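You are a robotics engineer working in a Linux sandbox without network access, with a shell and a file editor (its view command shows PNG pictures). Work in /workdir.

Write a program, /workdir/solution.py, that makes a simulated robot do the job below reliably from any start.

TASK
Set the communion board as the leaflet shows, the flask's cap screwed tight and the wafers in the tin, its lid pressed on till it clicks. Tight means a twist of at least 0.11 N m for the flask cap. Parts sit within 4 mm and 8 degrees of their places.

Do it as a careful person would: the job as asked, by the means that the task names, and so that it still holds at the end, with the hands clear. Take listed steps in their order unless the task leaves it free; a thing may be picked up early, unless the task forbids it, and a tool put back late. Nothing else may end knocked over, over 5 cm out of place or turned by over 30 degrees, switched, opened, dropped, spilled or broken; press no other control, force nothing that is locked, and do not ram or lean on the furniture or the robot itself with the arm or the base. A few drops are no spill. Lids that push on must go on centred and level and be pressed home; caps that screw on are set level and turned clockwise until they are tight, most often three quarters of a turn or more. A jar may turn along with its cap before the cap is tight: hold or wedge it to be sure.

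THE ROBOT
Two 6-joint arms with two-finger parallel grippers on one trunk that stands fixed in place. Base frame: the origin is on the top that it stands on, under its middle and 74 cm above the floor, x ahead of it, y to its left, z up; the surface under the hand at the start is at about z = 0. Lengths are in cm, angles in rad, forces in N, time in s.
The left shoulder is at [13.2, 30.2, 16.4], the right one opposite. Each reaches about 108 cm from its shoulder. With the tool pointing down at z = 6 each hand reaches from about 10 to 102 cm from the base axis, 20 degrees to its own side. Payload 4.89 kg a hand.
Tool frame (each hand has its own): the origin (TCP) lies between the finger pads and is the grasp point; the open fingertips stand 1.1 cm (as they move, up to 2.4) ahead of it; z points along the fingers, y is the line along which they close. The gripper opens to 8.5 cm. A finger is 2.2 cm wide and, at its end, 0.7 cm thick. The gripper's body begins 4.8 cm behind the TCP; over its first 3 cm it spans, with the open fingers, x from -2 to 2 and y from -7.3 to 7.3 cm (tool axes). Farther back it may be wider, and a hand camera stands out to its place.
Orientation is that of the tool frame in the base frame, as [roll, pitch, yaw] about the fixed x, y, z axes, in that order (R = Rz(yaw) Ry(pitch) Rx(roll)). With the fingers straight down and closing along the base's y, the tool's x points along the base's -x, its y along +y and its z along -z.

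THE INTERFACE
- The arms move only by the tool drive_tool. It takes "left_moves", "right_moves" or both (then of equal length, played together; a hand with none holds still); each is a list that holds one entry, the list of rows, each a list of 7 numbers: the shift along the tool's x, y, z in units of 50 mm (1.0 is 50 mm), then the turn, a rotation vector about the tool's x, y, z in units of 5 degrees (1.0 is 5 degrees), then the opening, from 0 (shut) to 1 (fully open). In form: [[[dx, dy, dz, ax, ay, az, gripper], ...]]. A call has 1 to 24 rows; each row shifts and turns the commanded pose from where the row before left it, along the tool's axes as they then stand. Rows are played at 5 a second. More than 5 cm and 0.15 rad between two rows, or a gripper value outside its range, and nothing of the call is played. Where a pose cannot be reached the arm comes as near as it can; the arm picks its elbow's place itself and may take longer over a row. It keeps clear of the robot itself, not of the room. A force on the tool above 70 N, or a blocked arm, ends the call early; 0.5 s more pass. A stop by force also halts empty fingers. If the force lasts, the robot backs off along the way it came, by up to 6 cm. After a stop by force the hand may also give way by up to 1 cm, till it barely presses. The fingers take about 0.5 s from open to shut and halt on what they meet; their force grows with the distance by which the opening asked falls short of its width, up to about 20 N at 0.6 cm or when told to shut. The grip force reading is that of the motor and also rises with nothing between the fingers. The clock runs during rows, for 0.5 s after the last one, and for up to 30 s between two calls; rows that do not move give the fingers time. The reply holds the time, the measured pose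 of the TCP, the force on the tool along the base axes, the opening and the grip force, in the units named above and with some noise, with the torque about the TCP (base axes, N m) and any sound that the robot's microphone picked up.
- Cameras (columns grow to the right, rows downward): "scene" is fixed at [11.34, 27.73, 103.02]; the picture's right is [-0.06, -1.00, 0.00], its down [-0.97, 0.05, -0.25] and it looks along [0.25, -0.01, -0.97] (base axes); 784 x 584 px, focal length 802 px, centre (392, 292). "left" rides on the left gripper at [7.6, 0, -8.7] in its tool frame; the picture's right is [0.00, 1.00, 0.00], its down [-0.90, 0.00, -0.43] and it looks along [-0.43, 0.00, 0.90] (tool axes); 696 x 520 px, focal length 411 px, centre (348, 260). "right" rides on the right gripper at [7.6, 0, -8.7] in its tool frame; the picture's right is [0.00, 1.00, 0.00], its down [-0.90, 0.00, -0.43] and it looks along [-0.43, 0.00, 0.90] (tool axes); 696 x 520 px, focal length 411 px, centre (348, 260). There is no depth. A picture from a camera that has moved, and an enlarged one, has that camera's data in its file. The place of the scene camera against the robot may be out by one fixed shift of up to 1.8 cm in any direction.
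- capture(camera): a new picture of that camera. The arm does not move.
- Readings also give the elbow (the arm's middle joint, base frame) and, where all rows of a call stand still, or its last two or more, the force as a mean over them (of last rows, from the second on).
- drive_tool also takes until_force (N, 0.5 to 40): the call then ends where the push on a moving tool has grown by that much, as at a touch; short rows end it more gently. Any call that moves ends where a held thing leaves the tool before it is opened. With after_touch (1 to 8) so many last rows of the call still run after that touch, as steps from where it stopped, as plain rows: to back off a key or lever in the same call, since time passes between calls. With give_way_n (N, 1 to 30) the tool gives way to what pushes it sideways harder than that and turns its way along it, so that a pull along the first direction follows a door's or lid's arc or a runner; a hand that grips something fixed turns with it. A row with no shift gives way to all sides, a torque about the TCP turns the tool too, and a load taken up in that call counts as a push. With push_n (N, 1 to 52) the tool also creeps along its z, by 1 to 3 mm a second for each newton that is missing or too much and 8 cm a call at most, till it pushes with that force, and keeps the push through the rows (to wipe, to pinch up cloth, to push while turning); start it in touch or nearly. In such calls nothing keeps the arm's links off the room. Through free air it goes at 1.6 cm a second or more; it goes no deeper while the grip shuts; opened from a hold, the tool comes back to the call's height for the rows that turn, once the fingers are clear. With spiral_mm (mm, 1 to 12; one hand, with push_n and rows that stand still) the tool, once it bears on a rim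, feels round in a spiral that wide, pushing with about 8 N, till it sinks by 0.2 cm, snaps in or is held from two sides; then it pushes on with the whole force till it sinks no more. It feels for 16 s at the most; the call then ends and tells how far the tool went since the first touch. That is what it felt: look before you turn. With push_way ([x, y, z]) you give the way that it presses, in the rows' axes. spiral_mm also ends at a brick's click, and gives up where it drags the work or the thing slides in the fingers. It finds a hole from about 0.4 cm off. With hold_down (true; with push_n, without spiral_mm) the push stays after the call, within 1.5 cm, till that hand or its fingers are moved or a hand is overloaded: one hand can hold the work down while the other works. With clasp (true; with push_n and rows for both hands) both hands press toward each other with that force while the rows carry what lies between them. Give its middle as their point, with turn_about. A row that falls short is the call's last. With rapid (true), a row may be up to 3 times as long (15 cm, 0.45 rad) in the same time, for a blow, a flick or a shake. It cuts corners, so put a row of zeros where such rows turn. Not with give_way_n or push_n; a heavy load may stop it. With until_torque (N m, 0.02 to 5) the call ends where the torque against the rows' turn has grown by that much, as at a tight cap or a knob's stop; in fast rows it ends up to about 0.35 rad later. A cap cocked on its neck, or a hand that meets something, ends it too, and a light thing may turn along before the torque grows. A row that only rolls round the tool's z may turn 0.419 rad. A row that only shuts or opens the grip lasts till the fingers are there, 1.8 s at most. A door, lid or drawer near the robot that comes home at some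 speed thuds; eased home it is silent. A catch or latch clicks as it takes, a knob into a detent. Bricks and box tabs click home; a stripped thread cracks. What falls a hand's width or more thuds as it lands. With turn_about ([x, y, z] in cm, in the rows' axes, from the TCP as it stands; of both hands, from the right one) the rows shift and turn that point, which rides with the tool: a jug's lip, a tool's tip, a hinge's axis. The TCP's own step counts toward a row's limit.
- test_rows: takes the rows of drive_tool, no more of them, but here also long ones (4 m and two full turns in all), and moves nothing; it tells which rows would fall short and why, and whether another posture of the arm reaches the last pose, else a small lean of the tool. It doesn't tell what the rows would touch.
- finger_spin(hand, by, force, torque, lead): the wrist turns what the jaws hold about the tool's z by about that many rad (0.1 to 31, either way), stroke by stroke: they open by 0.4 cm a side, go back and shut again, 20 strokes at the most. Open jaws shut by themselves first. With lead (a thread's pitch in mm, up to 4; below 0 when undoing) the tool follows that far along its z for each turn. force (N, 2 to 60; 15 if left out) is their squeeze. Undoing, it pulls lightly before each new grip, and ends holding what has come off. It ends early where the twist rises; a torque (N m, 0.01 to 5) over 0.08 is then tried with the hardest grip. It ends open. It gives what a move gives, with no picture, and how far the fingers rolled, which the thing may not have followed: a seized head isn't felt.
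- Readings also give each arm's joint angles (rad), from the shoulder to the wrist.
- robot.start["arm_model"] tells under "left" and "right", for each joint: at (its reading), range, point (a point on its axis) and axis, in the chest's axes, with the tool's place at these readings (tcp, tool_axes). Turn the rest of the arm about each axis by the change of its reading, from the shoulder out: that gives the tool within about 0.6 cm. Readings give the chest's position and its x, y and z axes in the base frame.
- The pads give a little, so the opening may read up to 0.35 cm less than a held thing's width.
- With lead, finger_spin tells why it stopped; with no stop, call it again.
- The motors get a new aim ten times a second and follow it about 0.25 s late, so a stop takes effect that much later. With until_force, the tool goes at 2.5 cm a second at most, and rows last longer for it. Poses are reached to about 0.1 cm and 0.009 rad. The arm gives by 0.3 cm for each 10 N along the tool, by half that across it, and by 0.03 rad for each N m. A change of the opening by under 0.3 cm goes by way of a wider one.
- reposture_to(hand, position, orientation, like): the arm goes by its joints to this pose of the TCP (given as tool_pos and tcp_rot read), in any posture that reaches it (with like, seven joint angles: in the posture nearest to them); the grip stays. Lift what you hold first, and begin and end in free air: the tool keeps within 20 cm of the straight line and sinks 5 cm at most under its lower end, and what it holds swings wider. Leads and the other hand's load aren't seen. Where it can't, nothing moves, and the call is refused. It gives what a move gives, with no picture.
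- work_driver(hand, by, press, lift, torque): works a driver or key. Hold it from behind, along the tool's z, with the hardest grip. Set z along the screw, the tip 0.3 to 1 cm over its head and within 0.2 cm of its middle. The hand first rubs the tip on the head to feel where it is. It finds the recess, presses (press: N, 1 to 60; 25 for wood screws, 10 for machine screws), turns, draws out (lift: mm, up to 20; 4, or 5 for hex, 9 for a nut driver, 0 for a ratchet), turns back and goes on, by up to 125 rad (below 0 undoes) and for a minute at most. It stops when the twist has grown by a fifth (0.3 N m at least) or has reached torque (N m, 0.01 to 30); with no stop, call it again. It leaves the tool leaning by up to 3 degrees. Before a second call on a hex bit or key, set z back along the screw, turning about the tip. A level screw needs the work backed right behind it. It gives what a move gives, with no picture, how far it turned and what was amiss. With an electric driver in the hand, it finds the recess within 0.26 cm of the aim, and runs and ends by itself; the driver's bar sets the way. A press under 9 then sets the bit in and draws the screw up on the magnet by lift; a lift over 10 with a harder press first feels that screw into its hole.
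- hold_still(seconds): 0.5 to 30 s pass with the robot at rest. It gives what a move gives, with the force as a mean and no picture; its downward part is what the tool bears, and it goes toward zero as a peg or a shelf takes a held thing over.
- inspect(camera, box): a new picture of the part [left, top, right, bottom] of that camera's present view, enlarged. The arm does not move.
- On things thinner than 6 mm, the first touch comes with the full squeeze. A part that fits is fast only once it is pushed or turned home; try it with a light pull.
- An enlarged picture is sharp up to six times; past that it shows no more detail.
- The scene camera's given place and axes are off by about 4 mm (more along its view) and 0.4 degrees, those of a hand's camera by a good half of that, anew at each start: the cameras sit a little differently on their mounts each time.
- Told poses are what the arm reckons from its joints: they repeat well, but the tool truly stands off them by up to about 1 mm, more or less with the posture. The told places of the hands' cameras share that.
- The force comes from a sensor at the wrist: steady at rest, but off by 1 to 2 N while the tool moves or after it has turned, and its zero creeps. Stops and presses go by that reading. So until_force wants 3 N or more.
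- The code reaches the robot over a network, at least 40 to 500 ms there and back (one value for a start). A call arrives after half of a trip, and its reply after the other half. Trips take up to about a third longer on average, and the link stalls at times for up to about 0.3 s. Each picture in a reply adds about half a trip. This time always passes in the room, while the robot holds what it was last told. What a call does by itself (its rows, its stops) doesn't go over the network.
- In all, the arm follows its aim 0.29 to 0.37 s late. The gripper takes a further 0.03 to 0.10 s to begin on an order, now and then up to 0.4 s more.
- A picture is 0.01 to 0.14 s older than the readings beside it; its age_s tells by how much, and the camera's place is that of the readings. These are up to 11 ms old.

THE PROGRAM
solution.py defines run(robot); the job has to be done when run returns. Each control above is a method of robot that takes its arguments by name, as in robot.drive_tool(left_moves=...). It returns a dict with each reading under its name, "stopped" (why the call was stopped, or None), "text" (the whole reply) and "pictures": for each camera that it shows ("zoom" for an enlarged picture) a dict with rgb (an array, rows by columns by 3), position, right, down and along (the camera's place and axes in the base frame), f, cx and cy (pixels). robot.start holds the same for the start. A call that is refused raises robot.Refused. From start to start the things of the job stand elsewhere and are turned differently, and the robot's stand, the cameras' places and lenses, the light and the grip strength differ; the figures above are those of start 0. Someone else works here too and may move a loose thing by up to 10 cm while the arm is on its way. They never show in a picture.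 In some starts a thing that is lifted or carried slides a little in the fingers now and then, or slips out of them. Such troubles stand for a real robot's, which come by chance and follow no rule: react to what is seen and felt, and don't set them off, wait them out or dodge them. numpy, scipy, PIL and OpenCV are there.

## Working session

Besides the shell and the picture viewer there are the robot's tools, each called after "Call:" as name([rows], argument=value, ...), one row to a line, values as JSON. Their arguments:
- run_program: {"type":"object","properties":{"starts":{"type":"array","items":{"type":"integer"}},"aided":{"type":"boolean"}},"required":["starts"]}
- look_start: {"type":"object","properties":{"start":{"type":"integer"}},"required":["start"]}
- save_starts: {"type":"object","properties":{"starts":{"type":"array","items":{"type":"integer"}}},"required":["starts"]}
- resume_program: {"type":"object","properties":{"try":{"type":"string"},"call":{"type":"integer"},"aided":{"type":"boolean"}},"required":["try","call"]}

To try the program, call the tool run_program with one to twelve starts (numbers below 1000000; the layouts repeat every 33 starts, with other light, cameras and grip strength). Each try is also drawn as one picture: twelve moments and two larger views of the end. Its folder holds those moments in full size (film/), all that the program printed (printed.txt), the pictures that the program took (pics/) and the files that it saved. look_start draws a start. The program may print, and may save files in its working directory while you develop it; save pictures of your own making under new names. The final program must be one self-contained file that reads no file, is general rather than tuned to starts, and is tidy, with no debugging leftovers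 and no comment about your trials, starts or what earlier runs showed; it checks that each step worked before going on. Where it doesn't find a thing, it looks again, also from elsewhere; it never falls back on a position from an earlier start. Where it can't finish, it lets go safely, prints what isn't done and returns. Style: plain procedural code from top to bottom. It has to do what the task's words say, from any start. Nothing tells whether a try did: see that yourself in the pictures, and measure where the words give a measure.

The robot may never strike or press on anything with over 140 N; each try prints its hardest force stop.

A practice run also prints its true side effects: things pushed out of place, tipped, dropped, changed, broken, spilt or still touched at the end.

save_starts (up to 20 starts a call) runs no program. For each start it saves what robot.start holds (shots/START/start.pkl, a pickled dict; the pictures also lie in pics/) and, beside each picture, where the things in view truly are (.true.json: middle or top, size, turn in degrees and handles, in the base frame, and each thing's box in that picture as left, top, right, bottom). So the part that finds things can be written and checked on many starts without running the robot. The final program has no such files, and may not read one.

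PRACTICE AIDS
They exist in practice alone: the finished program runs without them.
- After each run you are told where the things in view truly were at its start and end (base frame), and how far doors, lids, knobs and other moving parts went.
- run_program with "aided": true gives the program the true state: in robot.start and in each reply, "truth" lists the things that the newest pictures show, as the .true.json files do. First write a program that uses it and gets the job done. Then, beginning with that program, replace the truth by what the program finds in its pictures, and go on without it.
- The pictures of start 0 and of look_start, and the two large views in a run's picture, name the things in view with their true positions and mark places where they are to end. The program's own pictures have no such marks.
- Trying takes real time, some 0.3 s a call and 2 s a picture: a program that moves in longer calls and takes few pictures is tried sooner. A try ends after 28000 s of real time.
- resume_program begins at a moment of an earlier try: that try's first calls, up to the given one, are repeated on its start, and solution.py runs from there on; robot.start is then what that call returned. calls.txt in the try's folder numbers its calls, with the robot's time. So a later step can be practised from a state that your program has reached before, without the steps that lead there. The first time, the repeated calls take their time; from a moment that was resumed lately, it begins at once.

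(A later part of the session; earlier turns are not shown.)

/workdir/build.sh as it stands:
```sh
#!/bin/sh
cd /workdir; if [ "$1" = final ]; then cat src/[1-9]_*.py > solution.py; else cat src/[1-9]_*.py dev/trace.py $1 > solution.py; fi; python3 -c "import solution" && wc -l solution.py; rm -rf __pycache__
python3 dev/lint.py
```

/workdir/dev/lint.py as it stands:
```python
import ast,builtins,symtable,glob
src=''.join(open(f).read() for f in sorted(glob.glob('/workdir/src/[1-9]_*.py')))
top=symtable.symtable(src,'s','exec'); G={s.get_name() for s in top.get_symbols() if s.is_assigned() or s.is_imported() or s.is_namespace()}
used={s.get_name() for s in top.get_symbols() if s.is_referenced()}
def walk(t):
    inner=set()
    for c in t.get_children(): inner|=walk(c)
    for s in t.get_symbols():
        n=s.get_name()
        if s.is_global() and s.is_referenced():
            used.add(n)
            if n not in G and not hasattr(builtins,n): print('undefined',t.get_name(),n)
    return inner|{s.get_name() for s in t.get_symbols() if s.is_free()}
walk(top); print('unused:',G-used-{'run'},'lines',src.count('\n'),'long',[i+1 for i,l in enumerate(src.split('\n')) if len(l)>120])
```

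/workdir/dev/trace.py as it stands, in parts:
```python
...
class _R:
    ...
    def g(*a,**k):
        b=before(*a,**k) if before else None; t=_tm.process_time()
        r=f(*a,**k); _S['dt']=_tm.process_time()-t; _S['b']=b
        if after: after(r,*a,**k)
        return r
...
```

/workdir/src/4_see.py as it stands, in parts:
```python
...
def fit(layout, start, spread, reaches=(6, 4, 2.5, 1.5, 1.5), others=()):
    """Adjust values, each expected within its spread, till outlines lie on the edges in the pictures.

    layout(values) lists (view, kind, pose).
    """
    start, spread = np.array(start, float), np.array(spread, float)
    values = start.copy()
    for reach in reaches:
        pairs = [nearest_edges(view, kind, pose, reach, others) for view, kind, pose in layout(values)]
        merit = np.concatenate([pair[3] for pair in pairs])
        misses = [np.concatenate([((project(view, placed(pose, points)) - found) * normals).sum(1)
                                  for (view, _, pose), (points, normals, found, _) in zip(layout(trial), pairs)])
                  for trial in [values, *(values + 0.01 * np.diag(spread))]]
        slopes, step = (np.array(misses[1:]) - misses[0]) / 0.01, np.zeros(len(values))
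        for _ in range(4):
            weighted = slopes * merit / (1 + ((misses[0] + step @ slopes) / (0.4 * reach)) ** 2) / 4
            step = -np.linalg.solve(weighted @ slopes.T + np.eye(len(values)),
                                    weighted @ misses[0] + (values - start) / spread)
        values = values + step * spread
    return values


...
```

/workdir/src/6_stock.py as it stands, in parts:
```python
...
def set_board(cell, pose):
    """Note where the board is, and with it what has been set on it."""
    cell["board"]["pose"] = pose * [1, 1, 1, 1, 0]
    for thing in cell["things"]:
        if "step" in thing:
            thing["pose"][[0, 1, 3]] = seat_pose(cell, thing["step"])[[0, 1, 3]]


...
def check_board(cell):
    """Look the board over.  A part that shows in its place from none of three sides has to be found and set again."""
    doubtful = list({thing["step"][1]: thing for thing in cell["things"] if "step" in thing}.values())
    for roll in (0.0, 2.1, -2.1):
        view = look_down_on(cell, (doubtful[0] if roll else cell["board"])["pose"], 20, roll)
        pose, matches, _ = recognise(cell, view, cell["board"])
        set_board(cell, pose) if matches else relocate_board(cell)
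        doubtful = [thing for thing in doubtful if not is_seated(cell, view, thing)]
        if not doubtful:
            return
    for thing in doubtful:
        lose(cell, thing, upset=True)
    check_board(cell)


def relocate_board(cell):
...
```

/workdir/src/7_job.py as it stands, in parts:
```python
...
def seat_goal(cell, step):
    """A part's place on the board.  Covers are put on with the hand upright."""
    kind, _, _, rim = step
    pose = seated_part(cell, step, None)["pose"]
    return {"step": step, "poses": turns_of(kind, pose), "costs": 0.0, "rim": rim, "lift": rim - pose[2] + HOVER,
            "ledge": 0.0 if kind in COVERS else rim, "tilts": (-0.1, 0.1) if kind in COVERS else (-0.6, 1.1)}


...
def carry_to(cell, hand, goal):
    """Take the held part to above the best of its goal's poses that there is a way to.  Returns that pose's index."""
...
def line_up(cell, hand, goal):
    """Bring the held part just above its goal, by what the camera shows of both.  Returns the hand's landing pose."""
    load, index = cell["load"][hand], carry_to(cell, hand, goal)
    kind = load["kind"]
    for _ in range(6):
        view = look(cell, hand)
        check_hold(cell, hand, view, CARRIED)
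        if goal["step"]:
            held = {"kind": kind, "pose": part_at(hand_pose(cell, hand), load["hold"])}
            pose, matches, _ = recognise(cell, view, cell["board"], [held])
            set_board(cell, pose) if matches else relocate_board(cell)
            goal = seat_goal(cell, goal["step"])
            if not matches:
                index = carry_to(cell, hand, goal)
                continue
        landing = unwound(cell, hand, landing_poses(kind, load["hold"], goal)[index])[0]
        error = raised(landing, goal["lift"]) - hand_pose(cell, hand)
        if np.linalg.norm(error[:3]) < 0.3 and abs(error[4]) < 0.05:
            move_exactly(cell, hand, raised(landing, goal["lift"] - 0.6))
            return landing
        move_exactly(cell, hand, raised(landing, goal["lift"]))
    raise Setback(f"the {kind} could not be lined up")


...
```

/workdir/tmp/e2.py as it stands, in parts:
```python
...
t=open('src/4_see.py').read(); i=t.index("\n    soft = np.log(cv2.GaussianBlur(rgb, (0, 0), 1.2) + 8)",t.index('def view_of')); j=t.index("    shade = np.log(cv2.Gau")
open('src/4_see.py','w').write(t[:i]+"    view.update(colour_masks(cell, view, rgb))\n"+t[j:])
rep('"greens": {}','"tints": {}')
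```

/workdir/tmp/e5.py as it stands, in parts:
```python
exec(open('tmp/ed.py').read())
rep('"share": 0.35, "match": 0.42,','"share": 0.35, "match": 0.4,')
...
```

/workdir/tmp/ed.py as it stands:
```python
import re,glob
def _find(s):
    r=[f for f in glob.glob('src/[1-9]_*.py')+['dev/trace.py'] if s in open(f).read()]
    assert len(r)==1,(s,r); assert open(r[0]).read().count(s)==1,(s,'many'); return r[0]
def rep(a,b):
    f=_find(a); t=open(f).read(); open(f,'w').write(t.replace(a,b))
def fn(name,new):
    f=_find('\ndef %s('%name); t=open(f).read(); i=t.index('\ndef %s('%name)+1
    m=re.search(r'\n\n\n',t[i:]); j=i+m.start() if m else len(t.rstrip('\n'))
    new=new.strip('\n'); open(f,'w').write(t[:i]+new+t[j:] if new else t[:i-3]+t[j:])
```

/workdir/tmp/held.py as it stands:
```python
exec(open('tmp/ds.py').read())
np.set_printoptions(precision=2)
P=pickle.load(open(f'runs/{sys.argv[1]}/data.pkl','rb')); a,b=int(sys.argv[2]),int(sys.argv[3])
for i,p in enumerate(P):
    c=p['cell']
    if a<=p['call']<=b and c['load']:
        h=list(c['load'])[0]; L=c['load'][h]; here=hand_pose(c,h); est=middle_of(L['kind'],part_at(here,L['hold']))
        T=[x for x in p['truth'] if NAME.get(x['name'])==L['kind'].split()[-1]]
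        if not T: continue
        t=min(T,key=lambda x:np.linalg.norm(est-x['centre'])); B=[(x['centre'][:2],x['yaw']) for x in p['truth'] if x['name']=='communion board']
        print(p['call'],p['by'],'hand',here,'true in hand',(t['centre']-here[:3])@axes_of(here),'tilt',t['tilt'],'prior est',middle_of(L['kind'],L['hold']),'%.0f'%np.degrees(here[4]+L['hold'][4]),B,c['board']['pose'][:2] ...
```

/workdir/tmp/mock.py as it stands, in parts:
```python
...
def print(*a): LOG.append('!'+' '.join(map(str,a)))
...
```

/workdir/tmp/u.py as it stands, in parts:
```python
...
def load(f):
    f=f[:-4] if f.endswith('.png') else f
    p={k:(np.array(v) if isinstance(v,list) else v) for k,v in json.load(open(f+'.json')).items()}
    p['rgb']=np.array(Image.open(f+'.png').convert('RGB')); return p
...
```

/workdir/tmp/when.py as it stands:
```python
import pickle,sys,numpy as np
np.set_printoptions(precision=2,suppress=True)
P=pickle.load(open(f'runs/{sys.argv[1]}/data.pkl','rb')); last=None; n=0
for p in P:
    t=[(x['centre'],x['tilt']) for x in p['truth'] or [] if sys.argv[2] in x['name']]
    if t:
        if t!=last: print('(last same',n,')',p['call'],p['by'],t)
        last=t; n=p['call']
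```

```bash
cd /workdir && grep -v "cand\|route" runs/033_start122/log.txt | awk -F'[][ ]' '$2>=121 && $2<=207' | cut -c1-170; python tmp/held.py 033_start122 121 207 | cut -c1-200
```

```text
[126 773]   see flask [ 0.01  0.14  0.   -0.02] 0.55/2.2 
[126 773]   see board [-0.02  0.02  0.    0.  ] 0.00/0.0 NO
[126 773]   see tin [-0.06  0.03  0.   -0.  ] 0.72/1.9 
[126 773]   see cup [0. 0. 0. 0.] 0.00/0.0 NO
[129 774]     r {'until_force': 6} [22.82, 34.51, 2.93] F [0.0, -0.3, 0.1] Tz -0.03 g 5.21   
[134 782]   hold G flask [ 0.04 -0.05 -0.02  0.    0.  ] 0.46 gap 3.57
[141 792]   hold C flask [-0.13  0.    0.08  0.    0.  ] 0.56 gap 3.57
[141 792]   see board [-0.    0.    0.01 -0.  ] 0.32/0.0 NO
[151 810]   hold C flask [ 0.11  0.05 -0.3   0.    0.06] 0.63 gap 3.5
[151 810]   see board [ 0.01  0.03  0.01 -0.  ] 0.31/0.0 NO
[161 828]   hold C flask [ 0.04  0.   -0.03  0.    0.  ] 0.63 gap 3.5
[161 828]   see board [ 0.01  0.02  0.01 -0.  ] 0.26/0.0 NO
[171 847]   hold C flask [0. 0. 0. 0. 0.] 0.62 gap 3.5
[171 847]   see board [ 0.03  0.03  0.01 -0.  ] 0.27/0.0 NO
[181 865]   hold C flask [0. 0. 0. 0. 0.] 0.63 gap 3.5
[181 865]   see board [ 0.03  0.01  0.01 -0.  ] 0.31/0.1 NO
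[191 884]   hold C flask [0. 0. 0. 0. 0.] 0.63 gap 3.5
[191 884]   see board [-0.01  0.02  0.01 -0.  ] 0.31/0.1 NO
[200 902] !! SETBACK the flask could not be lined up
[201 902]     r {'until_force': 4} [31.83, 24.1, 7.16] F [0.0, -0.2, -0.4] Tz 0.01 g 3.5 touch  
[207 946]   see board [-0.02 -0.01 -0.   -0.  ] 0.80/1.8 
[207 946] == do_step ('flask', (-9.2, 3.0), 0.8, 2.4)
134 pick_up hand [22.82 34.49  2.91  2.27 -0.52] true in hand [ 0.15  0.01 -1.36] tilt 90 prior est [ 0.25  0.   -1.45] -90 [([30.2, 15.0], -87.0)] [30.23 15.09]
141 line_up hand [31.68 24.04  8.38  3.45  1.04] true in hand [ 0.32  0.07 -1.4 ] tilt 1 prior est [ 0.29 -0.05 -1.47] -0 [([30.2, 15.0], -87.0)] [30.23 15.09]
146 look_with hand [30.18 15.05 27.94  0.95 -0.01] true in hand [ 0.32 -0.04 -1.44] tilt 61 prior est [ 0.16 -0.05 -1.4 ] -60 [([30.2, 15.0], -87.0)] [30.23 15.09]
151 line_up hand [31.65 24.03  8.12  3.45  1.04] true in hand [ 0.5   0.06 -1.55] tilt 3 prior est [ 0.16 -0.05 -1.4 ] -0 [([30.2, 15.0], -87.0)] [30.23 15.07]
156 look_with hand [30.15 15.08 27.99  0.96 -0.01] true in hand [ 0.54 -0.05 -1.49] tilt 57 prior est [ 0.39  0.   -1.5 ] -57 [([30.2, 15.0], -87.0)] [30.23 15.07]
161 line_up hand [31.76 24.1   8.47  3.45  0.99] true in hand [ 0.6   0.   -1.58] tilt 0 prior est [ 0.39  0.   -1.5 ] -0 [([30.2, 15.0], -87.0)] [30.23 15.07]
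166 look_with hand [30.26 15.03 28.03  0.95 -0.  ] true in hand [ 0.5  -0.06 -1.53] tilt 57 prior est [ 0.43  0.   -1.52] -57 [([30.2, 15.0], -87.0)] [30.23 15.07]
171 line_up hand [31.74 24.1   8.43  3.45  0.99] true in hand [ 0.63  0.07 -1.47] tilt 0 prior est [ 0.43  0.   -1.52] 0 [([30.2, 15.0], -87.0)] [30.23 15.09]
176 look_with hand [30.22 15.1  28.    0.96  0.01] true in hand [ 0.55 -0.08 -1.6 ] tilt 56 prior est [ 0.43  0.   -1.52] -56 [([30.2, 15.0], -87.0)] [30.23 15.09]
181 line_up hand [31.79 24.13  8.55  3.46  0.99] true in hand [ 0.61  0.03 -1.53] tilt 0 prior est [ 0.43  0.   -1.52] 0 [([30.2, 15.0], -87.0)] [30.22 15.1 ]
186 look_with hand [30.33 15.1  28.    0.95 -0.  ] true in hand [ 0.54 -0.07 -1.6 ] tilt 57 prior est [ 0.43  0.   -1.52] -57 [([30.2, 15.0], -87.0)] [30.22 15.1 ]
191 line_up hand [31.82 24.08  8.48  3.45  0.99] true in hand [ 0.6   0.09 -1.59] tilt 0 prior est [ 0.43  0.   -1.52] 0 [([30.2, 15.0], -87.0)] [30.26 15.09]
196 look_with hand [30.27 15.09 28.06  0.96 -0.  ] true in hand [ 0.61  0.02 -1.56] tilt 57 prior est [ 0.43  0.   -1.52] -57 [([30.2, 15.0], -87.0)] [30.26 15.09]
```

```bash
cd /workdir && cat > tmp/e6.py <<'E'
exec(open('tmp/ed.py').read())
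rep('''    kind = load["kind"]
    for _ in range(6):''','''    kind, board_checked = load["kind"], False
    for _ in range(6):''')
rep('''            set_board(cell, pose) if matches else relocate_board(cell)
            goal = seat_goal(cell, goal["step"])
            if not matches:
                index = carry_to(cell, hand, goal)
                continue
''','''            if matches:
                set_board(cell, pose)
            elif not board_checked:
                relocate_board(cell)
                index, board_checked = carry_to(cell, hand, seat_goal(cell, goal["step"])), True
                continue
            goal = seat_goal(cell, goal["step"])
''')
rep('''    for _ in range(4):
        if not (choice''','''    for _ in range(8):
        if not (choice''')
E
python tmp/e6.py; for r in 033_start122 033_start123; do grep -B6 -A8 "wafers is not where" runs/$r/log.txt | cut -c1-170; python tmp/when.py $r wafer | head -4; done
```

```text
[317 1182]   see wafers [-0.  0. -0.  0.] 0.00/2.2 NO
[317 1182]   see board [-0.02 -0.04  0.   -0.  ] 0.00/0.0 NO
[317 1182]   see cup [-0.09  0.01 -0.    0.  ] 0.87/2.2 
[317 1182]   see cross [ 0.03  0.01  0.   -0.  ] 0.70/1.7 
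[317 1182]   see cup [ 0.02 -0.08  0.   -0.  ] 0.00/0.2 NO
[317 1182]   see cup [-0.05  0.05  0.    0.  ] 0.00/0.3 NO
[317 1182] !! SETBACK the wafers is not where it was
[317 1182] == do_step ('wafers', (8.8, 3.0), 1.25, 3.8)
[320 1187]    cand wafers 0.00 0.80/3.8(48,5) 0.21/2.2(54,28) 0.20/2.0(54,24)
[320 1187] stock 0.2s 2 views wafers[48.12  4.88  0.   -0.01  0.  ] missing []
[320 1187] plan 0.2s wafers[48.12  4.88  0.   -0.01  0.  ] right cost 2.9 pick [48.12  4.88  4.6  -0.01  0.  ] park 2.88 
[323 1192]   see wafers [-0.03  0.02  0.    0.  ] 0.79/2.2 
[323 1192]   see board [0. 0. 0. 0.] 0.00/0.0 NO
[323 1192]   see cup [-0.07  0.01  0.   -0.01] 0.90/2.2 
[323 1192]   see cup [ 0.03 -0.01 -0.   -0.  ] 0.87/2.2 
(last same 0 ) 6 survey [([47.0, 12.5, 1.7], 0)]
(last same 314 ) 317 pick_up [([48.0, 4.8, 1.7], 0)]
(last same 331 ) 336 line_up [([33.8, 6.4, 7.0], 0)]
(last same 336 ) 343 make_trip [([33.7, 6.4, 2.9], 0)]
[180 305]   see board [-0.29  0.03  0.19  0.  ] 0.84/1.8 
[180 305] calib left [ 0.1  -0.23  0.2 ] [-0.06 -0.14 -0.06] [32.38 14.9  -0.01  4.76 -0.  ]
[180 305] plan 2.1s wafers[14.39 51.89  0.   -0.01  0.  ] left cost 12.6 pick [14.58 52.59  3.82  1.3   0.79] park 0.00 ASIDE
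[181 305]   test_rows: left hand would fall short: row 21 (row 21: the arm would meet the robot's body; short by 0.5 cm and 0.052 rad; another posture of the arm reaches 
[186 321]   see wafers [0. 0. 0. 0.] 0.00/2.2 NO
[186 321]   see lid [0. 0. 0. 0.] 0.00/0.0 NO
[186 321] !! SETBACK the wafers is not where it was
[186 321] == do_step ('wafers', (8.8, 3.0), 1.25, 3.8)
[187 321]   test_rows: left hand would fall short: row 3, 4, 5 (row 3: the arm would meet the robot's body; short by 1.2 cm and 0.087 rad; another posture of the arm reac
[188 321]   test_rows: left hand would fall short: row 3, 4, 5 (row 3: the arm would meet the robot's body; short by 0.3 cm and 0.017 rad; another posture of the arm reac
[189 321]   test_rows: left hand would fall short: row 4, 5 (row 4: the arm would meet the robot's body; short by 1.7 cm and 0.105 rad; another posture of the arm reaches
[193 326]    cand wafers 0.00 0.78/1.8(21,48)
[193 326] stock 0.1s 2 views wafers[20.72 48.34  0.    0.   -0.  ] missing []
[193 326] plan 0.4s wafers[20.72 48.34  0.    0.   -0.  ] left cost 6.0 pick [21.12 48.56  4.79  3.67 -0.26] park 0.00 
[194 326]   test_rows: left hand would fall short: row 9, 10, 11, 12, 13, 14, 15, 16, 17, 18, 19, 20, 21, 22 (row 9: the arm would meet the robot's body; short by 0.6 cm 
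(last same 0 ) 9 survey [([14.4, 51.8, 1.7], 0)]
(last same 180 ) 186 pick_up [([20.8, 48.4, 1.7], 0)]
(last same 201 ) 209 pick_up [([20.7, 48.5, 1.7], 1)]
(last same 209 ) 217 line_up [([35.8, 6.4, 6.9], 0)]
```

```bash
cd /workdir && ./build.sh && cat > tmp/q9.py <<'E'
import pickle,numpy as np,cv2,glob,os
A={(a[0],a[1]):a for a in pickle.load(open('tmp/q4.pkl','rb'))}; R=[]
for s in range(1000,1080):
    if (s,'right') not in A: continue
    st=pickle.load(open(f'shots/{s}/start.pkl','rb')); g=np.float32(st['pictures']['right']['rgb']).mean(-1)
    lap=abs(cv2.Laplacian(g,-1)); gr=np.hypot(cv2.Sobel(cv2.GaussianBlur(g,(0,0),2),-1,1,0),cv2.Sobel(cv2.GaussianBlur(g,(0,0),2),-1,0,1))
    a=A[s,'right']; t=A[s,'scene'][3] if (s,'scene') in A else a[3]; t=t[abs(t@[.83,.55])<.03]@[-.55,.83]
    R.append((s,g.mean(),*a[4],np.median(lap),np.percentile(lap,99.5)/np.percentile(gr,99.5),np.percentile(t,95)-np.percentile(t,5)))
R=np.array(R)
for i,n in enumerate(['bright','red','blue','noise','sharp','tint spread'],1):
    o=np.argsort(R[:,i]); print(n,[(int(R[j,0]),int(R[j,0])%33,round(float(R[j,i]),2)) for j in [*o[:3],*o[-3:]]])
E
python tmp/q9.py
```

```text
1818 solution.py
unused: set() lines 1760 long []
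bright [(1055, 32, 69.5), (1016, 26, 70.24), (1011, 21, 70.55), (1013, 23, 112.2), (1076, 20, 118.49), (1064, 8, 121.93)]
red [(1077, 21, -0.18), (1033, 10, -0.17), (1035, 12, -0.17), (1032, 9, -0.02), (1064, 8, -0.02), (1040, 17, 0.0)]
blue [(1043, 20, -0.18), (1032, 9, -0.17), (1040, 17, -0.17), (1035, 12, -0.02), (1044, 21, -0.01), (1051, 28, -0.0)]
noise [(1028, 5, 1.67), (1042, 19, 1.67), (1056, 0, 1.67), (1068, 12, 5.67), (1006, 16, 5.67), (1017, 27, 5.67)]
sharp [(1024, 1, 0.18), (1028, 5, 0.19), (1004, 14, 0.21), (1013, 23, 1.15), (1019, 29, 1.28), (1054, 31, 1.34)]
tint spread [(1028, 5, 0.02), (1078, 22, 0.02), (1013, 23, 0.03), (1070, 14, 0.32), (1016, 26, 0.38), (1037, 14, 0.41)]
```

Call:
run_program(starts=[1055,1013,1064,1077,1033,1040,1024,1017,1037,1025,1054,1016], aided=true)

```text
start 1055: the program ran to its end; ended at 601 s after 385 calls; force stops 0; side effects: none; picture: runs/038_start1055/film.png
truly, at the start (base frame, cm): communion board middle [31.7, 13.3, 1.2], turned -95.0 degrees; communion cup middle [33.1, 46.1, 1.9], turned -92.0 degrees; communion cup middle [17.1, 22.6, 1.9], turned 108.0 degrees; communion cup middle [45.9, 19.4, 1.9], turned -80.0 degrees; communion cup middle [46.7, 5.7, 1.9], turned 110.0 degrees; juice flask middle [34.4, 30.5, 3.9], turned -127.0 degrees; bread tin middle [43.1, 34.2, 1.5], turned 150.0 degrees; wafer pack middle [22.7, 47.3, 1.7], turned 100.0 degrees; footed plate middle [44.3, 45.4, 1.7], turned -148.0 degrees; brass cross middle [35.0, 40.3, 5.3], turned 48.0 degrees; flask cap middle [25.9, 32.0, 0.8], turned 99.0 degrees; tin lid middle [20.3, 39.9, 0.9], turned 151.0 degrees; ink cartridge middle [41.5, -7.2, 5.0], turned -90.0 degrees; communion leaflet middle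 [61.9, 25.5, 13.3], turned -90.0 degrees; ink cartridge middle [41.5, -12.8, 5.0], turned -90.0 degrees; cartridge block middle [41.5, -10.0, 1.4], turned -90.0 degrees
truly, at the end (base frame, cm): communion board middle [31.7, 13.3, 1.2], turned -95.0 degrees; communion cup middle [26.8, 5.3, 2.7], turned 114.0 degrees; communion cup middle [28.3, 22.0, 2.7], turned 132.0 degrees; communion cup middle [27.3, 11.0, 2.7], turned 169.0 degrees; communion cup middle [27.7, 16.5, 2.7], turned 163.0 degrees; juice flask middle [35.5, 22.3, 4.7], turned 163.0 degrees; bread tin middle [33.9, 4.4, 2.3], turned 69.0 degrees; footed plate middle [34.5, 11.5, 2.5], turned -136.0 degrees; brass cross middle [35.0, 17.3, 6.1], turned 85.0 degrees; flask cap middle [35.5, 22.3, 8.2], turned -102.0 degrees; tin lid middle [33.9, 4.4, 4.2], turned -80.0 degrees
The board is set.

start 1013: the program ran to its end; ended at 853 s after 446 calls; force stops 0; side effects: none; picture: runs/038_start1013/film.png
truly, at the start (base frame, cm): communion board middle [30.2, 15.0, 1.2], turned -87.0 degrees; communion cup middle [41.6, 24.4, 1.9], turned 172.0 degrees; communion cup middle [42.8, -0.6, 1.9], turned -80.0 degrees; communion cup middle [43.5, 5.8, 1.9], turned 108.0 degrees; juice flask middle [22.3, 35.1, 1.8], turned -141.0 degrees; bread tin middle [29.0, 33.6, 1.5], turned -38.0 degrees; wafer pack middle [47.0, 12.5, 1.7], turned -143.0 degrees; footed plate middle [35.3, 51.6, 1.7], turned -23.0 degrees; brass cross middle [41.6, 18.8, 5.3], turned -41.0 degrees; flask cap middle [42.6, 32.6, 0.8], turned 92.0 degrees; tin lid middle [23.0, 47.3, 0.9], turned -89.0 degrees; ink cartridge middle [41.5, -7.2, 5.0], turned -90.0 degrees; ink cartridge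 middle [41.5, -12.8, 5.0], turned -90.0 degrees; communion leaflet middle [61.9, 25.5, 13.3], turned -90.0 degrees; cartridge block middle [41.5, -10.0, 1.4], turned -90.0 degrees; marker leaflet middle [61.9, -18.0, 13.3], turned -90.0 degrees
truly, at the end (base frame, cm): communion board middle [30.2, 15.0, 1.2], turned -87.0 degrees; communion cup middle [25.6, 23.1, 2.7], turned 173.0 degrees; communion cup middle [26.1, 11.9, 2.7], turned -81.0 degrees; communion cup middle [26.4, 6.5, 2.7], turned 55.0 degrees; communion cup middle [25.9, 17.6, 2.7], turned 111.0 degrees; juice flask middle [32.7, 24.5, 4.7], turned 119.0 degrees; bread tin middle [33.7, 6.4, 2.3], turned -63.0 degrees; footed plate middle [33.2, 13.6, 2.5], turned -20.0 degrees; brass cross middle [33.0, 19.4, 6.1], turned 93.0 degrees; flask cap middle [32.7, 24.5, 8.2], turned -72.0 degrees; tin lid middle [33.7, 6.4, 4.1], turned -131.0 degrees
The board is set.

start 1064: the program ran to its end; ended at 845 s after 518 calls; force stops 0; side effects: none; picture: runs/038_start1064/film.png
truly, at the start (base frame, cm): communion board middle [21.6, 20.0, 1.2], turned 1.0 degrees; communion cup middle [47.7, 30.2, 1.9], turned -125.0 degrees; communion cup middle [39.4, 7.5, 1.9], turned -156.0 degrees; communion cup middle [41.1, 13.6, 1.9], turned 41.0 degrees; juice flask middle [36.4, 32.6, 3.9], turned 172.0 degrees; bread tin middle [18.8, 34.3, 1.5], turned -46.0 degrees; footed plate middle [40.6, 56.9, 1.7], turned 113.0 degrees; brass cross middle [43.5, 37.2, 5.3], turned 4.0 degrees; flask cap middle [39.3, 19.1, 0.8], turned -170.0 degrees; tin lid middle [31.5, 43.9, 0.9], turned -40.0 degrees; bible stand leaflet middle [45.4, 86.0, 13.3], turned -90.0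 degrees; ink cartridge middle [41.5, -2.2, 5.0], turned -90.0 degrees; ink cartridge middle [41.5, -7.8, 5.0], turned -90.0 degrees; notched side middle [24.1, 93.0, 7.6], turned -90.0 degrees; notched side middle [24.1, 99.0, 7.6], turned -90.0 degrees; cartridge block middle [41.5, -5.0, 1.4], turned -90.0 degrees
truly, at the end (base frame, cm): communion board middle [21.6, 20.0, 1.2], turned 1.0 degrees; communion cup middle [30.1, 16.1, 2.7], turned -94.0 degrees; communion cup middle [18.8, 15.8, 2.7], turned -155.0 degrees; communion cup middle [24.5, 15.9, 2.7], turned -139.0 degrees; communion cup middle [13.3, 15.6, 2.7], turned 56.0 degrees; juice flask middle [12.4, 22.9, 4.7], turned 48.0 degrees; bread tin middle [30.4, 23.2, 2.3], turned -150.0 degrees; wafer pack middle [30.3, 23.2, 2.9], turned -135.0 degrees; footed plate middle [23.2, 23.0, 2.5], turned 54.0 degrees; brass cross middle [17.3, 22.9, 6.1], turned -179.0 degrees; flask cap middle [12.4, 22.9, 8.2], turned 25.0 degrees; tin lid middle [30.4, 23.2, 4.1], turned 5.0 degrees
Setback: the wafers is not where it was.
The board is set.

start 1077: the program ran to its end; ended at 837 s after 518 calls; force stops 0; side effects: none; picture: runs/038_start1077/film.png
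truly, at the start (base frame, cm): communion board middle [26.3, 16.8, 1.2], turned -96.0 degrees; communion cup middle [31.3, 50.6, 1.9], turned -31.0 degrees; communion cup middle [46.9, 2.8, 1.9], turned -68.0 degrees; communion cup middle [39.0, 6.0, 1.9], turned -83.0 degrees; communion cup middle [39.7, 18.8, 1.9], turned 43.0 degrees; juice flask middle [26.4, 40.3, 3.9], turned 85.0 degrees; bread tin middle [37.9, 51.8, 1.5], turned -87.0 degrees; wafer pack middle [44.1, 26.6, 1.7], turned 177.0 degrees; footed plate middle [42.7, 43.7, 1.7], turned -158.0 degrees; brass cross middle [18.7, 38.2, 5.3], turned -174.0 degrees; flask cap middle [47.2, 35.4, 0.8], turned 23.0 degrees; tin lid middle [33.4, 37.8, 0.9], turned -103.0 degrees; ink cartridge middle [41.5, -7.2, 5.0], turned -90.0 degrees; ink cartridge middle [41.5, -12.8, 5.0], turned -90.0 degrees; cartridge block middle [41.5, -10.0, 1.4], turned -90.0 degrees; marker leaflet middle [61.9, -18.0, 13.3], turned -90.0 degrees
truly, at the end (base frame, cm): communion board middle [26.4, 16.8, 1.2], turned -96.0 degrees; communion cup middle [21.3, 8.9, 2.7], turned -141.0 degrees; communion cup middle [21.9, 14.5, 2.7], turned -180.0 degrees; communion cup middle [22.5, 20.0, 2.7], turned -90.0 degrees; communion cup middle [23.0, 25.6, 2.7], turned 98.0 degrees; juice flask middle [30.3, 25.7, 4.7], turned 54.0 degrees; bread tin middle [28.5, 7.7, 2.3], turned -152.0 degrees; footed plate middle [29.2, 14.9, 2.5], turned 157.0 degrees; brass cross middle [29.7, 20.7, 6.1], turned 84.0 degrees; flask cap middle [30.3, 25.7, 8.2], turned 23.0 degrees; tin lid middle [28.5, 7.7, 4.1], turned -172.0 degrees
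Setback: the cap slipped out of the fingers.
Setback: the plate is not where it was.
The board is set.

start 1033: the program ran to its end; ended at 784 s after 446 calls; force stops 0; side effects: none; picture: runs/038_start1033/film.png
truly, at the start (base frame, cm): communion board middle [25.4, 11.0, 1.2], turned -90.0 degrees; communion cup middle [42.4, 46.2, 1.9], turned -102.0 degrees; communion cup middle [10.6, 30.3, 1.9], turned 140.0 degrees; communion cup middle [37.9, 7.8, 1.9], turned -173.0 degrees; communion cup middle [42.5, -0.9, 1.9], turned -8.0 degrees; juice flask middle [31.6, 45.8, 3.9], turned -48.0 degrees; bread tin middle [30.6, 37.9, 1.5], turned 37.0 degrees; footed plate middle [38.6, 18.1, 1.7], turned 39.0 degrees; flask cap middle [36.0, 30.0, 0.8], turned 127.0 degrees; tin lid middle [9.8, 15.5, 0.9], turned 128.0 degrees; bible stand leaflet middle [40.3, 76.0, 13.3], turned -90.0 degrees; ink cartridge middle [36.5, -12.2, 5.0], turned -90.0 degrees; ink cartridge middle [36.5, -17.8, 5.0], turned -90.0 degrees; cartridge block middle [36.5, -15.0, 1.4], turned -90.0 degrees; communion leaflet middle [56.9, 20.5, 13.3], turned -90.0 degrees; filling stand middle [24.0, -14.0, 1.9], turned -90.0 degrees
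truly, at the end (base frame, cm): communion board middle [25.4, 11.0, 1.2], turned -90.0 degrees; communion cup middle [21.1, 8.2, 2.7], turned -88.0 degrees; communion cup middle [21.2, 2.6, 2.7], turned -56.0 degrees; communion cup middle [21.3, 19.3, 2.7], turned -70.0 degrees; communion cup middle [21.3, 13.8, 2.7], turned 50.0 degrees; juice flask middle [28.5, 20.2, 4.7], turned -83.0 degrees; bread tin middle [28.3, 2.2, 2.3], turned 142.0 degrees; footed plate middle [28.4, 9.4, 2.5], turned 9.0 degrees; brass cross middle [28.4, 15.1, 6.1], turned -90.0 degrees; flask cap middle [28.5, 20.2, 8.2], turned 82.0 degrees; tin lid middle [28.3, 2.2, 4.2], turned 115.0 degrees
The board is set.

start 1040: the program ran to its end; ended at 621 s after 402 calls; force stops 0; side effects: none; picture: runs/038_start1040/film.png
truly, at the start (base frame, cm): communion board middle [24.2, 17.2, 1.2], turned -105.0 degrees; communion cup middle [48.9, 22.8, 1.9], turned 12.0 degrees; communion cup middle [37.9, 16.8, 1.9], turned -89.0 degrees; communion cup middle [44.3, 3.7, 1.9], turned -4.0 degrees; communion cup middle [48.2, -6.1, 1.9], turned 123.0 degrees; juice flask middle [50.5, 50.4, 3.9], turned 178.0 degrees; bread tin middle [43.2, 45.2, 1.5], turned 155.0 degrees; wafer pack middle [44.7, 36.5, 1.7], turned -115.0 degrees; footed plate middle [42.0, 24.4, 1.7], turned 12.0 degrees; brass cross middle [43.9, 10.3, 5.3], turned 127.0 degrees; flask cap middle [7.6, 28.4, 0.8], turned -96.0 degrees; tin lid middle [32.2, 41.8, 0.9], turned -74.0 degrees; ink cartridge middle [41.5, -7.2, 5.0], turned -90.0 degrees; ink cartridge middle [41.5, -12.8, 5.0], turned -90.0 degrees; communion leaflet middle [61.9, 25.5, 13.3], turned -90.0 degrees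; cartridge block middle [41.5, -10.0, 1.4], turned -90.0 degrees
truly, at the end (base frame, cm): communion board middle [24.2, 17.2, 1.2], turned -105.0 degrees; communion cup middle [19.5, 15.5, 2.7], turned 58.0 degrees; communion cup middle [22.4, 26.3, 2.7], turned -31.0 degrees; communion cup middle [21.0, 20.9, 2.7], turned 69.0 degrees; communion cup middle [18.1, 10.2, 2.7], turned -12.0 degrees; juice flask middle [29.6, 25.3, 4.7], turned 65.0 degrees; bread tin middle [24.9, 8.0, 2.3], turned -115.0 degrees; footed plate middle [26.7, 14.8, 2.5], turned -33.0 degrees; brass cross middle [28.3, 20.4, 6.1], turned -105.0 degrees; flask cap middle [29.6, 25.3, 8.2], turned 56.0 degrees; tin lid middle [24.9, 8.0, 4.1], turned -88.0 degrees
The board is set.

start 1024: the program ran to its end; ended at 787 s after 473 calls; force stops 0; side effects: none; picture: runs/038_start1024/film.png
truly, at the start (base frame, cm): communion board middle [30.0, 14.5, 1.2], turned -90.0 degrees; communion cup middle [42.6, 32.3, 1.9], turned -173.0 degrees; communion cup middle [43.0, 25.3, 1.9], turned 116.0 degrees; communion cup middle [40.6, 17.2, 1.9], turned -65.0 degrees; communion cup middle [42.7, 2.5, 1.9], turned -85.0 degrees; juice flask middle [43.2, 47.3, 3.9], turned 151.0 degrees; bread tin middle [13.5, 17.8, 1.5], turned -137.0 degrees; wafer pack middle [47.5, 53.9, 1.7], turned 5.0 degrees; footed plate middle [30.3, 41.4, 1.7], turned -26.0 degrees; brass cross middle [25.3, 33.4, 5.3], turned -158.0 degrees; flask cap middle [34.5, 52.7, 0.8], turned -116.0 degrees; tin lid middle [19.5, 47.1, 0.9], turned 89.0 degrees; notched side middle [24.1, 88.0, 7.6], turned -90.0 degrees; notched side middle [24.1, 94.0, 7.6], turned -90.0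 degrees; oak plinth middle [21.5, 69.0, 2.2], turned -90.0 degrees; ledge bar middle [7.5, 69.0, 0.7], turned -88.0 degrees
truly, at the end (base frame, cm): communion board middle [30.0, 14.5, 1.2], turned -90.0 degrees; communion cup middle [25.9, 22.9, 2.7], turned -128.0 degrees; communion cup middle [25.8, 17.2, 2.7], turned 119.0 degrees; communion cup middle [25.8, 11.7, 2.7], turned -152.0 degrees; communion cup middle [25.9, 6.2, 2.7], turned -86.0 degrees; juice flask middle [33.1, 23.8, 4.7], turned 153.0 degrees; bread tin middle [33.0, 5.7, 2.3], turned -168.0 degrees; footed plate middle [33.1, 12.9, 2.5], turned -41.0 degrees; brass cross middle [33.0, 18.7, 6.1], turned -90.0 degrees; flask cap middle [33.1, 23.8, 8.2], turned -132.0 degrees; tin lid middle [33.0, 5.7, 4.1], turned -136.0 degrees
Setback: the cup is not where it was.
The board is set.

start 1017: the program ran to its end; ended at 673 s after 422 calls; force stops 0; side effects: none; picture: runs/038_start1017/film.png
truly, at the start (base frame, cm): communion board middle [30.0, 14.5, 1.2], turned -90.0 degrees; communion cup middle [17.5, 31.9, 1.9], turned 57.0 degrees; communion cup middle [46.6, 10.4, 1.9], turned 132.0 degrees; communion cup middle [47.9, -3.0, 1.9], turned 49.0 degrees; communion cup middle [42.0, 1.4, 1.9], turned 26.0 degrees; juice flask middle [40.9, 28.5, 3.9], turned -178.0 degrees; bread tin middle [27.8, 41.4, 1.5], turned 82.0 degrees; wafer pack middle [17.7, 22.2, 1.7], turned 127.0 degrees; footed plate middle [42.2, 49.0, 1.7], turned -16.0 degrees; brass cross middle [48.0, 24.4, 5.3], turned 134.0 degrees; flask cap middle [28.1, 49.2, 0.8], turned 51.0 degrees; tin lid middle [39.8, 35.9, 0.9], turned -141.0 degrees; bible stand leaflet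 middle [45.4, 81.0, 13.3], turned -90.0 degrees; notched side middle [24.1, 88.0, 7.6], turned -90.0 degrees; oak plinth middle [21.5, 69.0, 2.2], turned -90.0 degrees; notched side middle [24.1, 94.0, 7.6], turned -90.0 degrees
truly, at the end (base frame, cm): communion board middle [30.0, 14.5, 1.2], turned -90.0 degrees; communion cup middle [25.8, 6.2, 2.7], turned -121.0 degrees; communion cup middle [25.7, 22.9, 2.7], turned 145.0 degrees; communion cup middle [25.7, 11.8, 2.7], turned 110.0 degrees; communion cup middle [25.9, 17.4, 2.7], turned -34.0 degrees; juice flask middle [33.0, 23.8, 4.7], turned 124.0 degrees; bread tin middle [33.0, 5.8, 2.3], turned 68.0 degrees; footed plate middle [33.0, 12.9, 2.5], turned -61.0 degrees; brass cross middle [33.0, 18.7, 6.1], turned -90.0 degrees; flask cap middle [33.0, 23.8, 8.2], turned -119.0 degrees; tin lid middle [33.0, 5.8, 4.1], turned -156.0 degrees
The board is set.

start 1037: the program did not end by itself; ended at 493 s after 268 calls; force stops 0; side effects: none; picture: runs/038_start1037/film.png
truly, at the start (base frame, cm): communion board middle [20.4, 10.8, 1.2], turned 174.0 degrees; communion cup middle [46.5, 26.2, 1.9], turned -180.0 degrees; communion cup middle [23.2, 23.9, 1.9], turned -137.0 degrees; communion cup middle [44.0, 39.7, 1.9], turned -137.0 degrees; communion cup middle [42.6, 1.2, 1.9], turned -68.0 degrees; juice flask middle [41.1, 12.0, 3.9], turned 86.0 degrees; bread tin middle [33.7, 28.7, 1.5], turned 25.0 degrees; wafer pack middle [41.0, 28.1, 1.7], turned 178.0 degrees; footed plate middle [50.1, 52.5, 1.7], turned 16.0 degrees; brass cross middle [41.4, 49.4, 5.3], turned -75.0 degrees; flask cap middle [14.3, 34.0, 0.8], turned -135.0 degrees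; tin lid middle [34.5, 40.9, 0.9], turned -32.0 degrees; ink cartridge middle [41.5, -7.2, 5.0], turned -90.0 degrees; communion leaflet middle [61.9, 25.5, 13.3], turned -90.0 degrees; bible stand leaflet middle [45.4, 81.0, 13.3], turned -90.0 degrees; ink cartridge middle [41.5, -12.8, 5.0], turned -90.0 degrees
truly, at the end (base frame, cm): communion board middle [20.4, 10.8, 1.2], turned 174.0 degrees; communion cup middle [46.5, 26.2, 1.9], turned -180.0 degrees; communion cup middle [44.0, 39.7, 1.9], turned -137.0 degrees; bread tin middle [11.3, 8.8, 2.3], turned -116.0 degrees; footed plate middle [50.1, 52.5, 1.7], turned 16.0 degrees; brass cross middle [41.4, 49.4, 5.3], turned -75.0 degrees; tin lid middle [11.3, 8.8, 4.1], turned -25.0 degrees; filling stand middle [29.0, -9.0, 1.9], turned -90.0 degrees; ink cartridge middle [41.5, -7.2, 5.0], turned -90.0 degrees; cartridge block middle [41.5, -10.0, 1.4], turned -90.0 degrees; ink cartridge middle [41.5, -12.8, 5.0], turned -90.0 degrees
Setback: the wafers is not where it was.

start 1025: the program ran to its end; ended at 792 s after 467 calls; force stops 0; side effects: none; picture: runs/038_start1025/film.png
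truly, at the start (base frame, cm): communion board middle [30.2, 17.0, 1.2], turned -92.0 degrees; communion cup middle [47.3, 28.6, 1.9], turned 111.0 degrees; communion cup middle [43.4, 18.0, 1.9], turned -62.0 degrees; communion cup middle [44.6, 9.7, 1.9], turned -42.0 degrees; communion cup middle [42.7, 2.8, 1.9], turned -160.0 degrees; juice flask middle [32.9, 37.0, 3.9], turned 139.0 degrees; bread tin middle [44.2, 36.5, 1.5], turned 142.0 degrees; wafer pack middle [22.9, 52.1, 1.7], turned -34.0 degrees; footed plate middle [43.2, 45.1, 1.7], turned 104.0 degrees; brass cross middle [18.1, 31.5, 5.3], turned -83.0 degrees; flask cap middle [15.5, 19.0, 0.8], turned 144.0 degrees; tin lid middle [20.1, 44.3, 0.9], turned 123.0 degrees; ink cartridge middle [41.5, -7.2, 5.0], turned -90.0 degrees; ink cartridge middle [41.5, -12.8, 5.0], turned -90.0 degrees; cartridge block middle [41.5, -10.0, 1.4], turned -90.0 degrees; filling stand middle [29.0, -9.0, 1.9], turned -90.0 degrees
truly, at the end (base frame, cm): communion board middle [30.2, 17.0, 1.2], turned -92.0 degrees; communion cup middle [25.6, 8.8, 2.7], turned 50.0 degrees; communion cup middle [26.2, 25.6, 2.7], turned -65.0 degrees; communion cup middle [26.1, 19.9, 2.7], turned 1.0 degrees; communion cup middle [25.9, 14.3, 2.7], turned 16.0 degrees; juice flask middle [33.6, 26.1, 4.7], turned 175.0 degrees; bread tin middle [33.0, 8.1, 2.3], turned 94.0 degrees; footed plate middle [33.1, 15.2, 2.5], turned 90.0 degrees; brass cross middle [33.3, 21.1, 6.1], turned 88.0 degrees; flask cap middle [33.6, 26.1, 8.2], turned -131.0 degrees; tin lid middle [33.0, 8.1, 4.1], turned 61.0 degrees
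The board is set.

start 1054: the program ran to its end; ended at 792 s after 473 calls; force stops 0; side effects: none; picture: runs/038_start1054/film.png
truly, at the start (base frame, cm): communion board middle [18.7, 19.9, 1.2], turned -8.0 degrees; communion cup middle [39.2, 4.5, 1.9], turned -111.0 degrees; communion cup middle [40.7, 14.7, 1.9], turned -68.0 degrees; communion cup middle [28.8, 7.8, 1.9], turned -67.0 degrees; communion cup middle [27.2, -0.4, 1.9], turned -67.0 degrees; juice flask middle [38.6, 21.0, 3.9], turned -90.0 degrees; bread tin middle [25.1, 35.0, 1.5], turned 106.0 degrees; wafer pack middle [38.0, 26.8, 1.7], turned 71.0 degrees; footed plate middle [37.4, 35.8, 1.7], turned 13.0 degrees; brass cross middle [31.1, 45.9, 5.3], turned -138.0 degrees; flask cap middle [45.3, 7.4, 0.8], turned -83.0 degrees; tin lid middle [40.1, 46.0, 0.9], turned 126.0 degrees; ink cartridge middle [41.5, -12.2, 5.0], turned -90.0 degrees; bible stand leaflet middle [45.4, 76.0, 13.3], turned -90.0 degrees; ink cartridge middle [41.5, -17.8, 5.0], turned -90.0 degrees; cartridge block middle [41.5, -15.0, 1.4], turned -90.0 degrees
truly, at the end (base frame, cm): communion board middle [18.7, 19.9, 1.2], turned -8.0 degrees; communion cup middle [20.9, 15.3, 2.7], turned -88.0 degrees; communion cup middle [9.9, 16.9, 2.7], turned -3.0 degrees; communion cup middle [15.4, 16.2, 2.7], turned -13.0 degrees; communion cup middle [26.4, 14.6, 2.7], turned 164.0 degrees; juice flask middle [10.0, 24.2, 4.7], turned 45.0 degrees; bread tin middle [27.8, 21.7, 2.3], turned -172.0 degrees; wafer pack middle [27.7, 21.7, 2.9], turned 95.0 degrees; footed plate middle [20.7, 22.7, 2.5], turned -40.0 degrees; brass cross middle [15.0, 23.5, 6.1], turned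 -8.0 degrees; flask cap middle [10.0, 24.2, 8.2], turned 72.0 degrees; tin lid middle [27.8, 21.7, 4.1], turned 118.0 degrees
The board is set.

start 1016: the program ran to its end; ended at 759 s after 408 calls; force stops 0; side effects: none; picture: runs/038_start1016/film.png
truly, at the start (base frame, cm): communion board middle [17.9, 13.2, 1.2], turned 1.0 degrees; communion cup middle [47.3, 12.3, 1.9], turned 76.0 degrees; communion cup middle [40.0, 15.2, 1.9], turned 130.0 degrees; communion cup middle [32.6, 25.6, 1.9], turned 62.0 degrees; communion cup middle [40.5, 23.4, 1.9], turned -31.0 degrees; juice flask middle [42.0, 5.4, 3.9], turned -55.0 degrees; bread tin middle [40.8, 35.8, 1.5], turned 151.0 degrees; wafer pack middle [28.7, 38.1, 1.7], turned 115.0 degrees; footed plate middle [21.9, 29.3, 1.7], turned 21.0 degrees; brass cross middle [34.0, 33.7, 5.3], turned -85.0 degrees; flask cap middle [36.4, 43.8, 0.8], turned 25.0 degrees; ink cartridge middle [41.5, -7.2, 5.0], turned -90.0 degrees; ink cartridge middle [41.5, -12.8, 5.0], turned -90.0 degrees; cartridge block middle [41.5, -10.0, 1.4], turned -90.0 degrees; marker leaflet middle [61.9, -18.0, 13.3], turned -90.0 degrees; bible stand leaflet middle [45.4, 81.0, 13.3], turned -90.0 degrees
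truly, at the end (base frame, cm): communion board middle [17.9, 13.2, 1.2], turned 1.0 degrees; communion cup middle [26.5, 9.2, 2.7], turned 89.0 degrees; communion cup middle [15.2, 8.9, 2.7], turned 146.0 degrees; communion cup middle [9.7, 8.9, 2.7], turned 124.0 degrees; communion cup middle [20.9, 9.1, 2.7], turned -17.0 degrees; juice flask middle [8.7, 15.9, 4.7], turned 127.0 degrees; bread tin middle [26.6, 16.4, 2.3], turned -60.0 degrees; wafer pack middle [26.7, 16.3, 2.9], turned 128.0 degrees; footed plate middle [19.4, 16.2, 2.5], turned 23.0 degrees; brass cross middle [13.7, 16.1, 6.1], turned 1.0 degrees; flask cap middle [8.7, 15.9, 8.2], turned 93.0 degrees; tin lid middle [26.6, 16.4, 4.1], turned -82.0 degrees
Setback: the right hand has no clear way to [20. 40.  6.].
The board is set.
```

```bash
cd /workdir; ls -la runs/038_start1037; cat runs/038_start1037/printed.txt; tail -8 runs/038_start1037/calls.txt; tail -8 runs/038_start1037/log.txt | cut -c1-200; ls runs/038_start1037/pics | tail -4; free -m; ls runs | tail -16
```

```text
total 1568
drwxr-xr-x   4 agent agent    4096 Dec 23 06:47 .
drwxr-xr-x 104 agent agent    4096 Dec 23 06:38 ..
-rw-r--r--   1 agent agent    5844 Jan  1  1970 calls.txt
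drwxr-xr-x   2 agent agent    4096 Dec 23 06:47 film
-rw-r--r--   1 agent agent 1482451 Jan  1  1970 film.png
drwxr-xr-x   2 agent agent    4096 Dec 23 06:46 pics
-rw-r--r--   1 agent agent      41 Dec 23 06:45 printed.txt
-rw-r--r--   1 agent agent   91601 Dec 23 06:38 solution.py
Setback: the wafers is not where it was.
261 480.4 s drive_tool
262 481.8 s drive_tool
263 483.2 s drive_tool
264 484.6 s drive_tool
265 487.4 s drive_tool
266 489.6 s drive_tool
267 491.4 s drive_tool
268 493.2 s drive_tool
293_right.json
293_right.png
301_right.json
301_right.png
               total        used        free      shared  buff/cache   available
Mem:            3984         378        3529          13         306        3606
Swap:              0           0           0
033_start122
033_start123
033_start130
033_start99
038_start1013
038_start1016
038_start1017
038_start1024
038_start1025
038_start1033
038_start1037
038_start1040
038_start1054
038_start1055
038_start1064
038_start1077tail: cannot open 'runs/038_start1037/log.txt' for reading: No such file or directory
```

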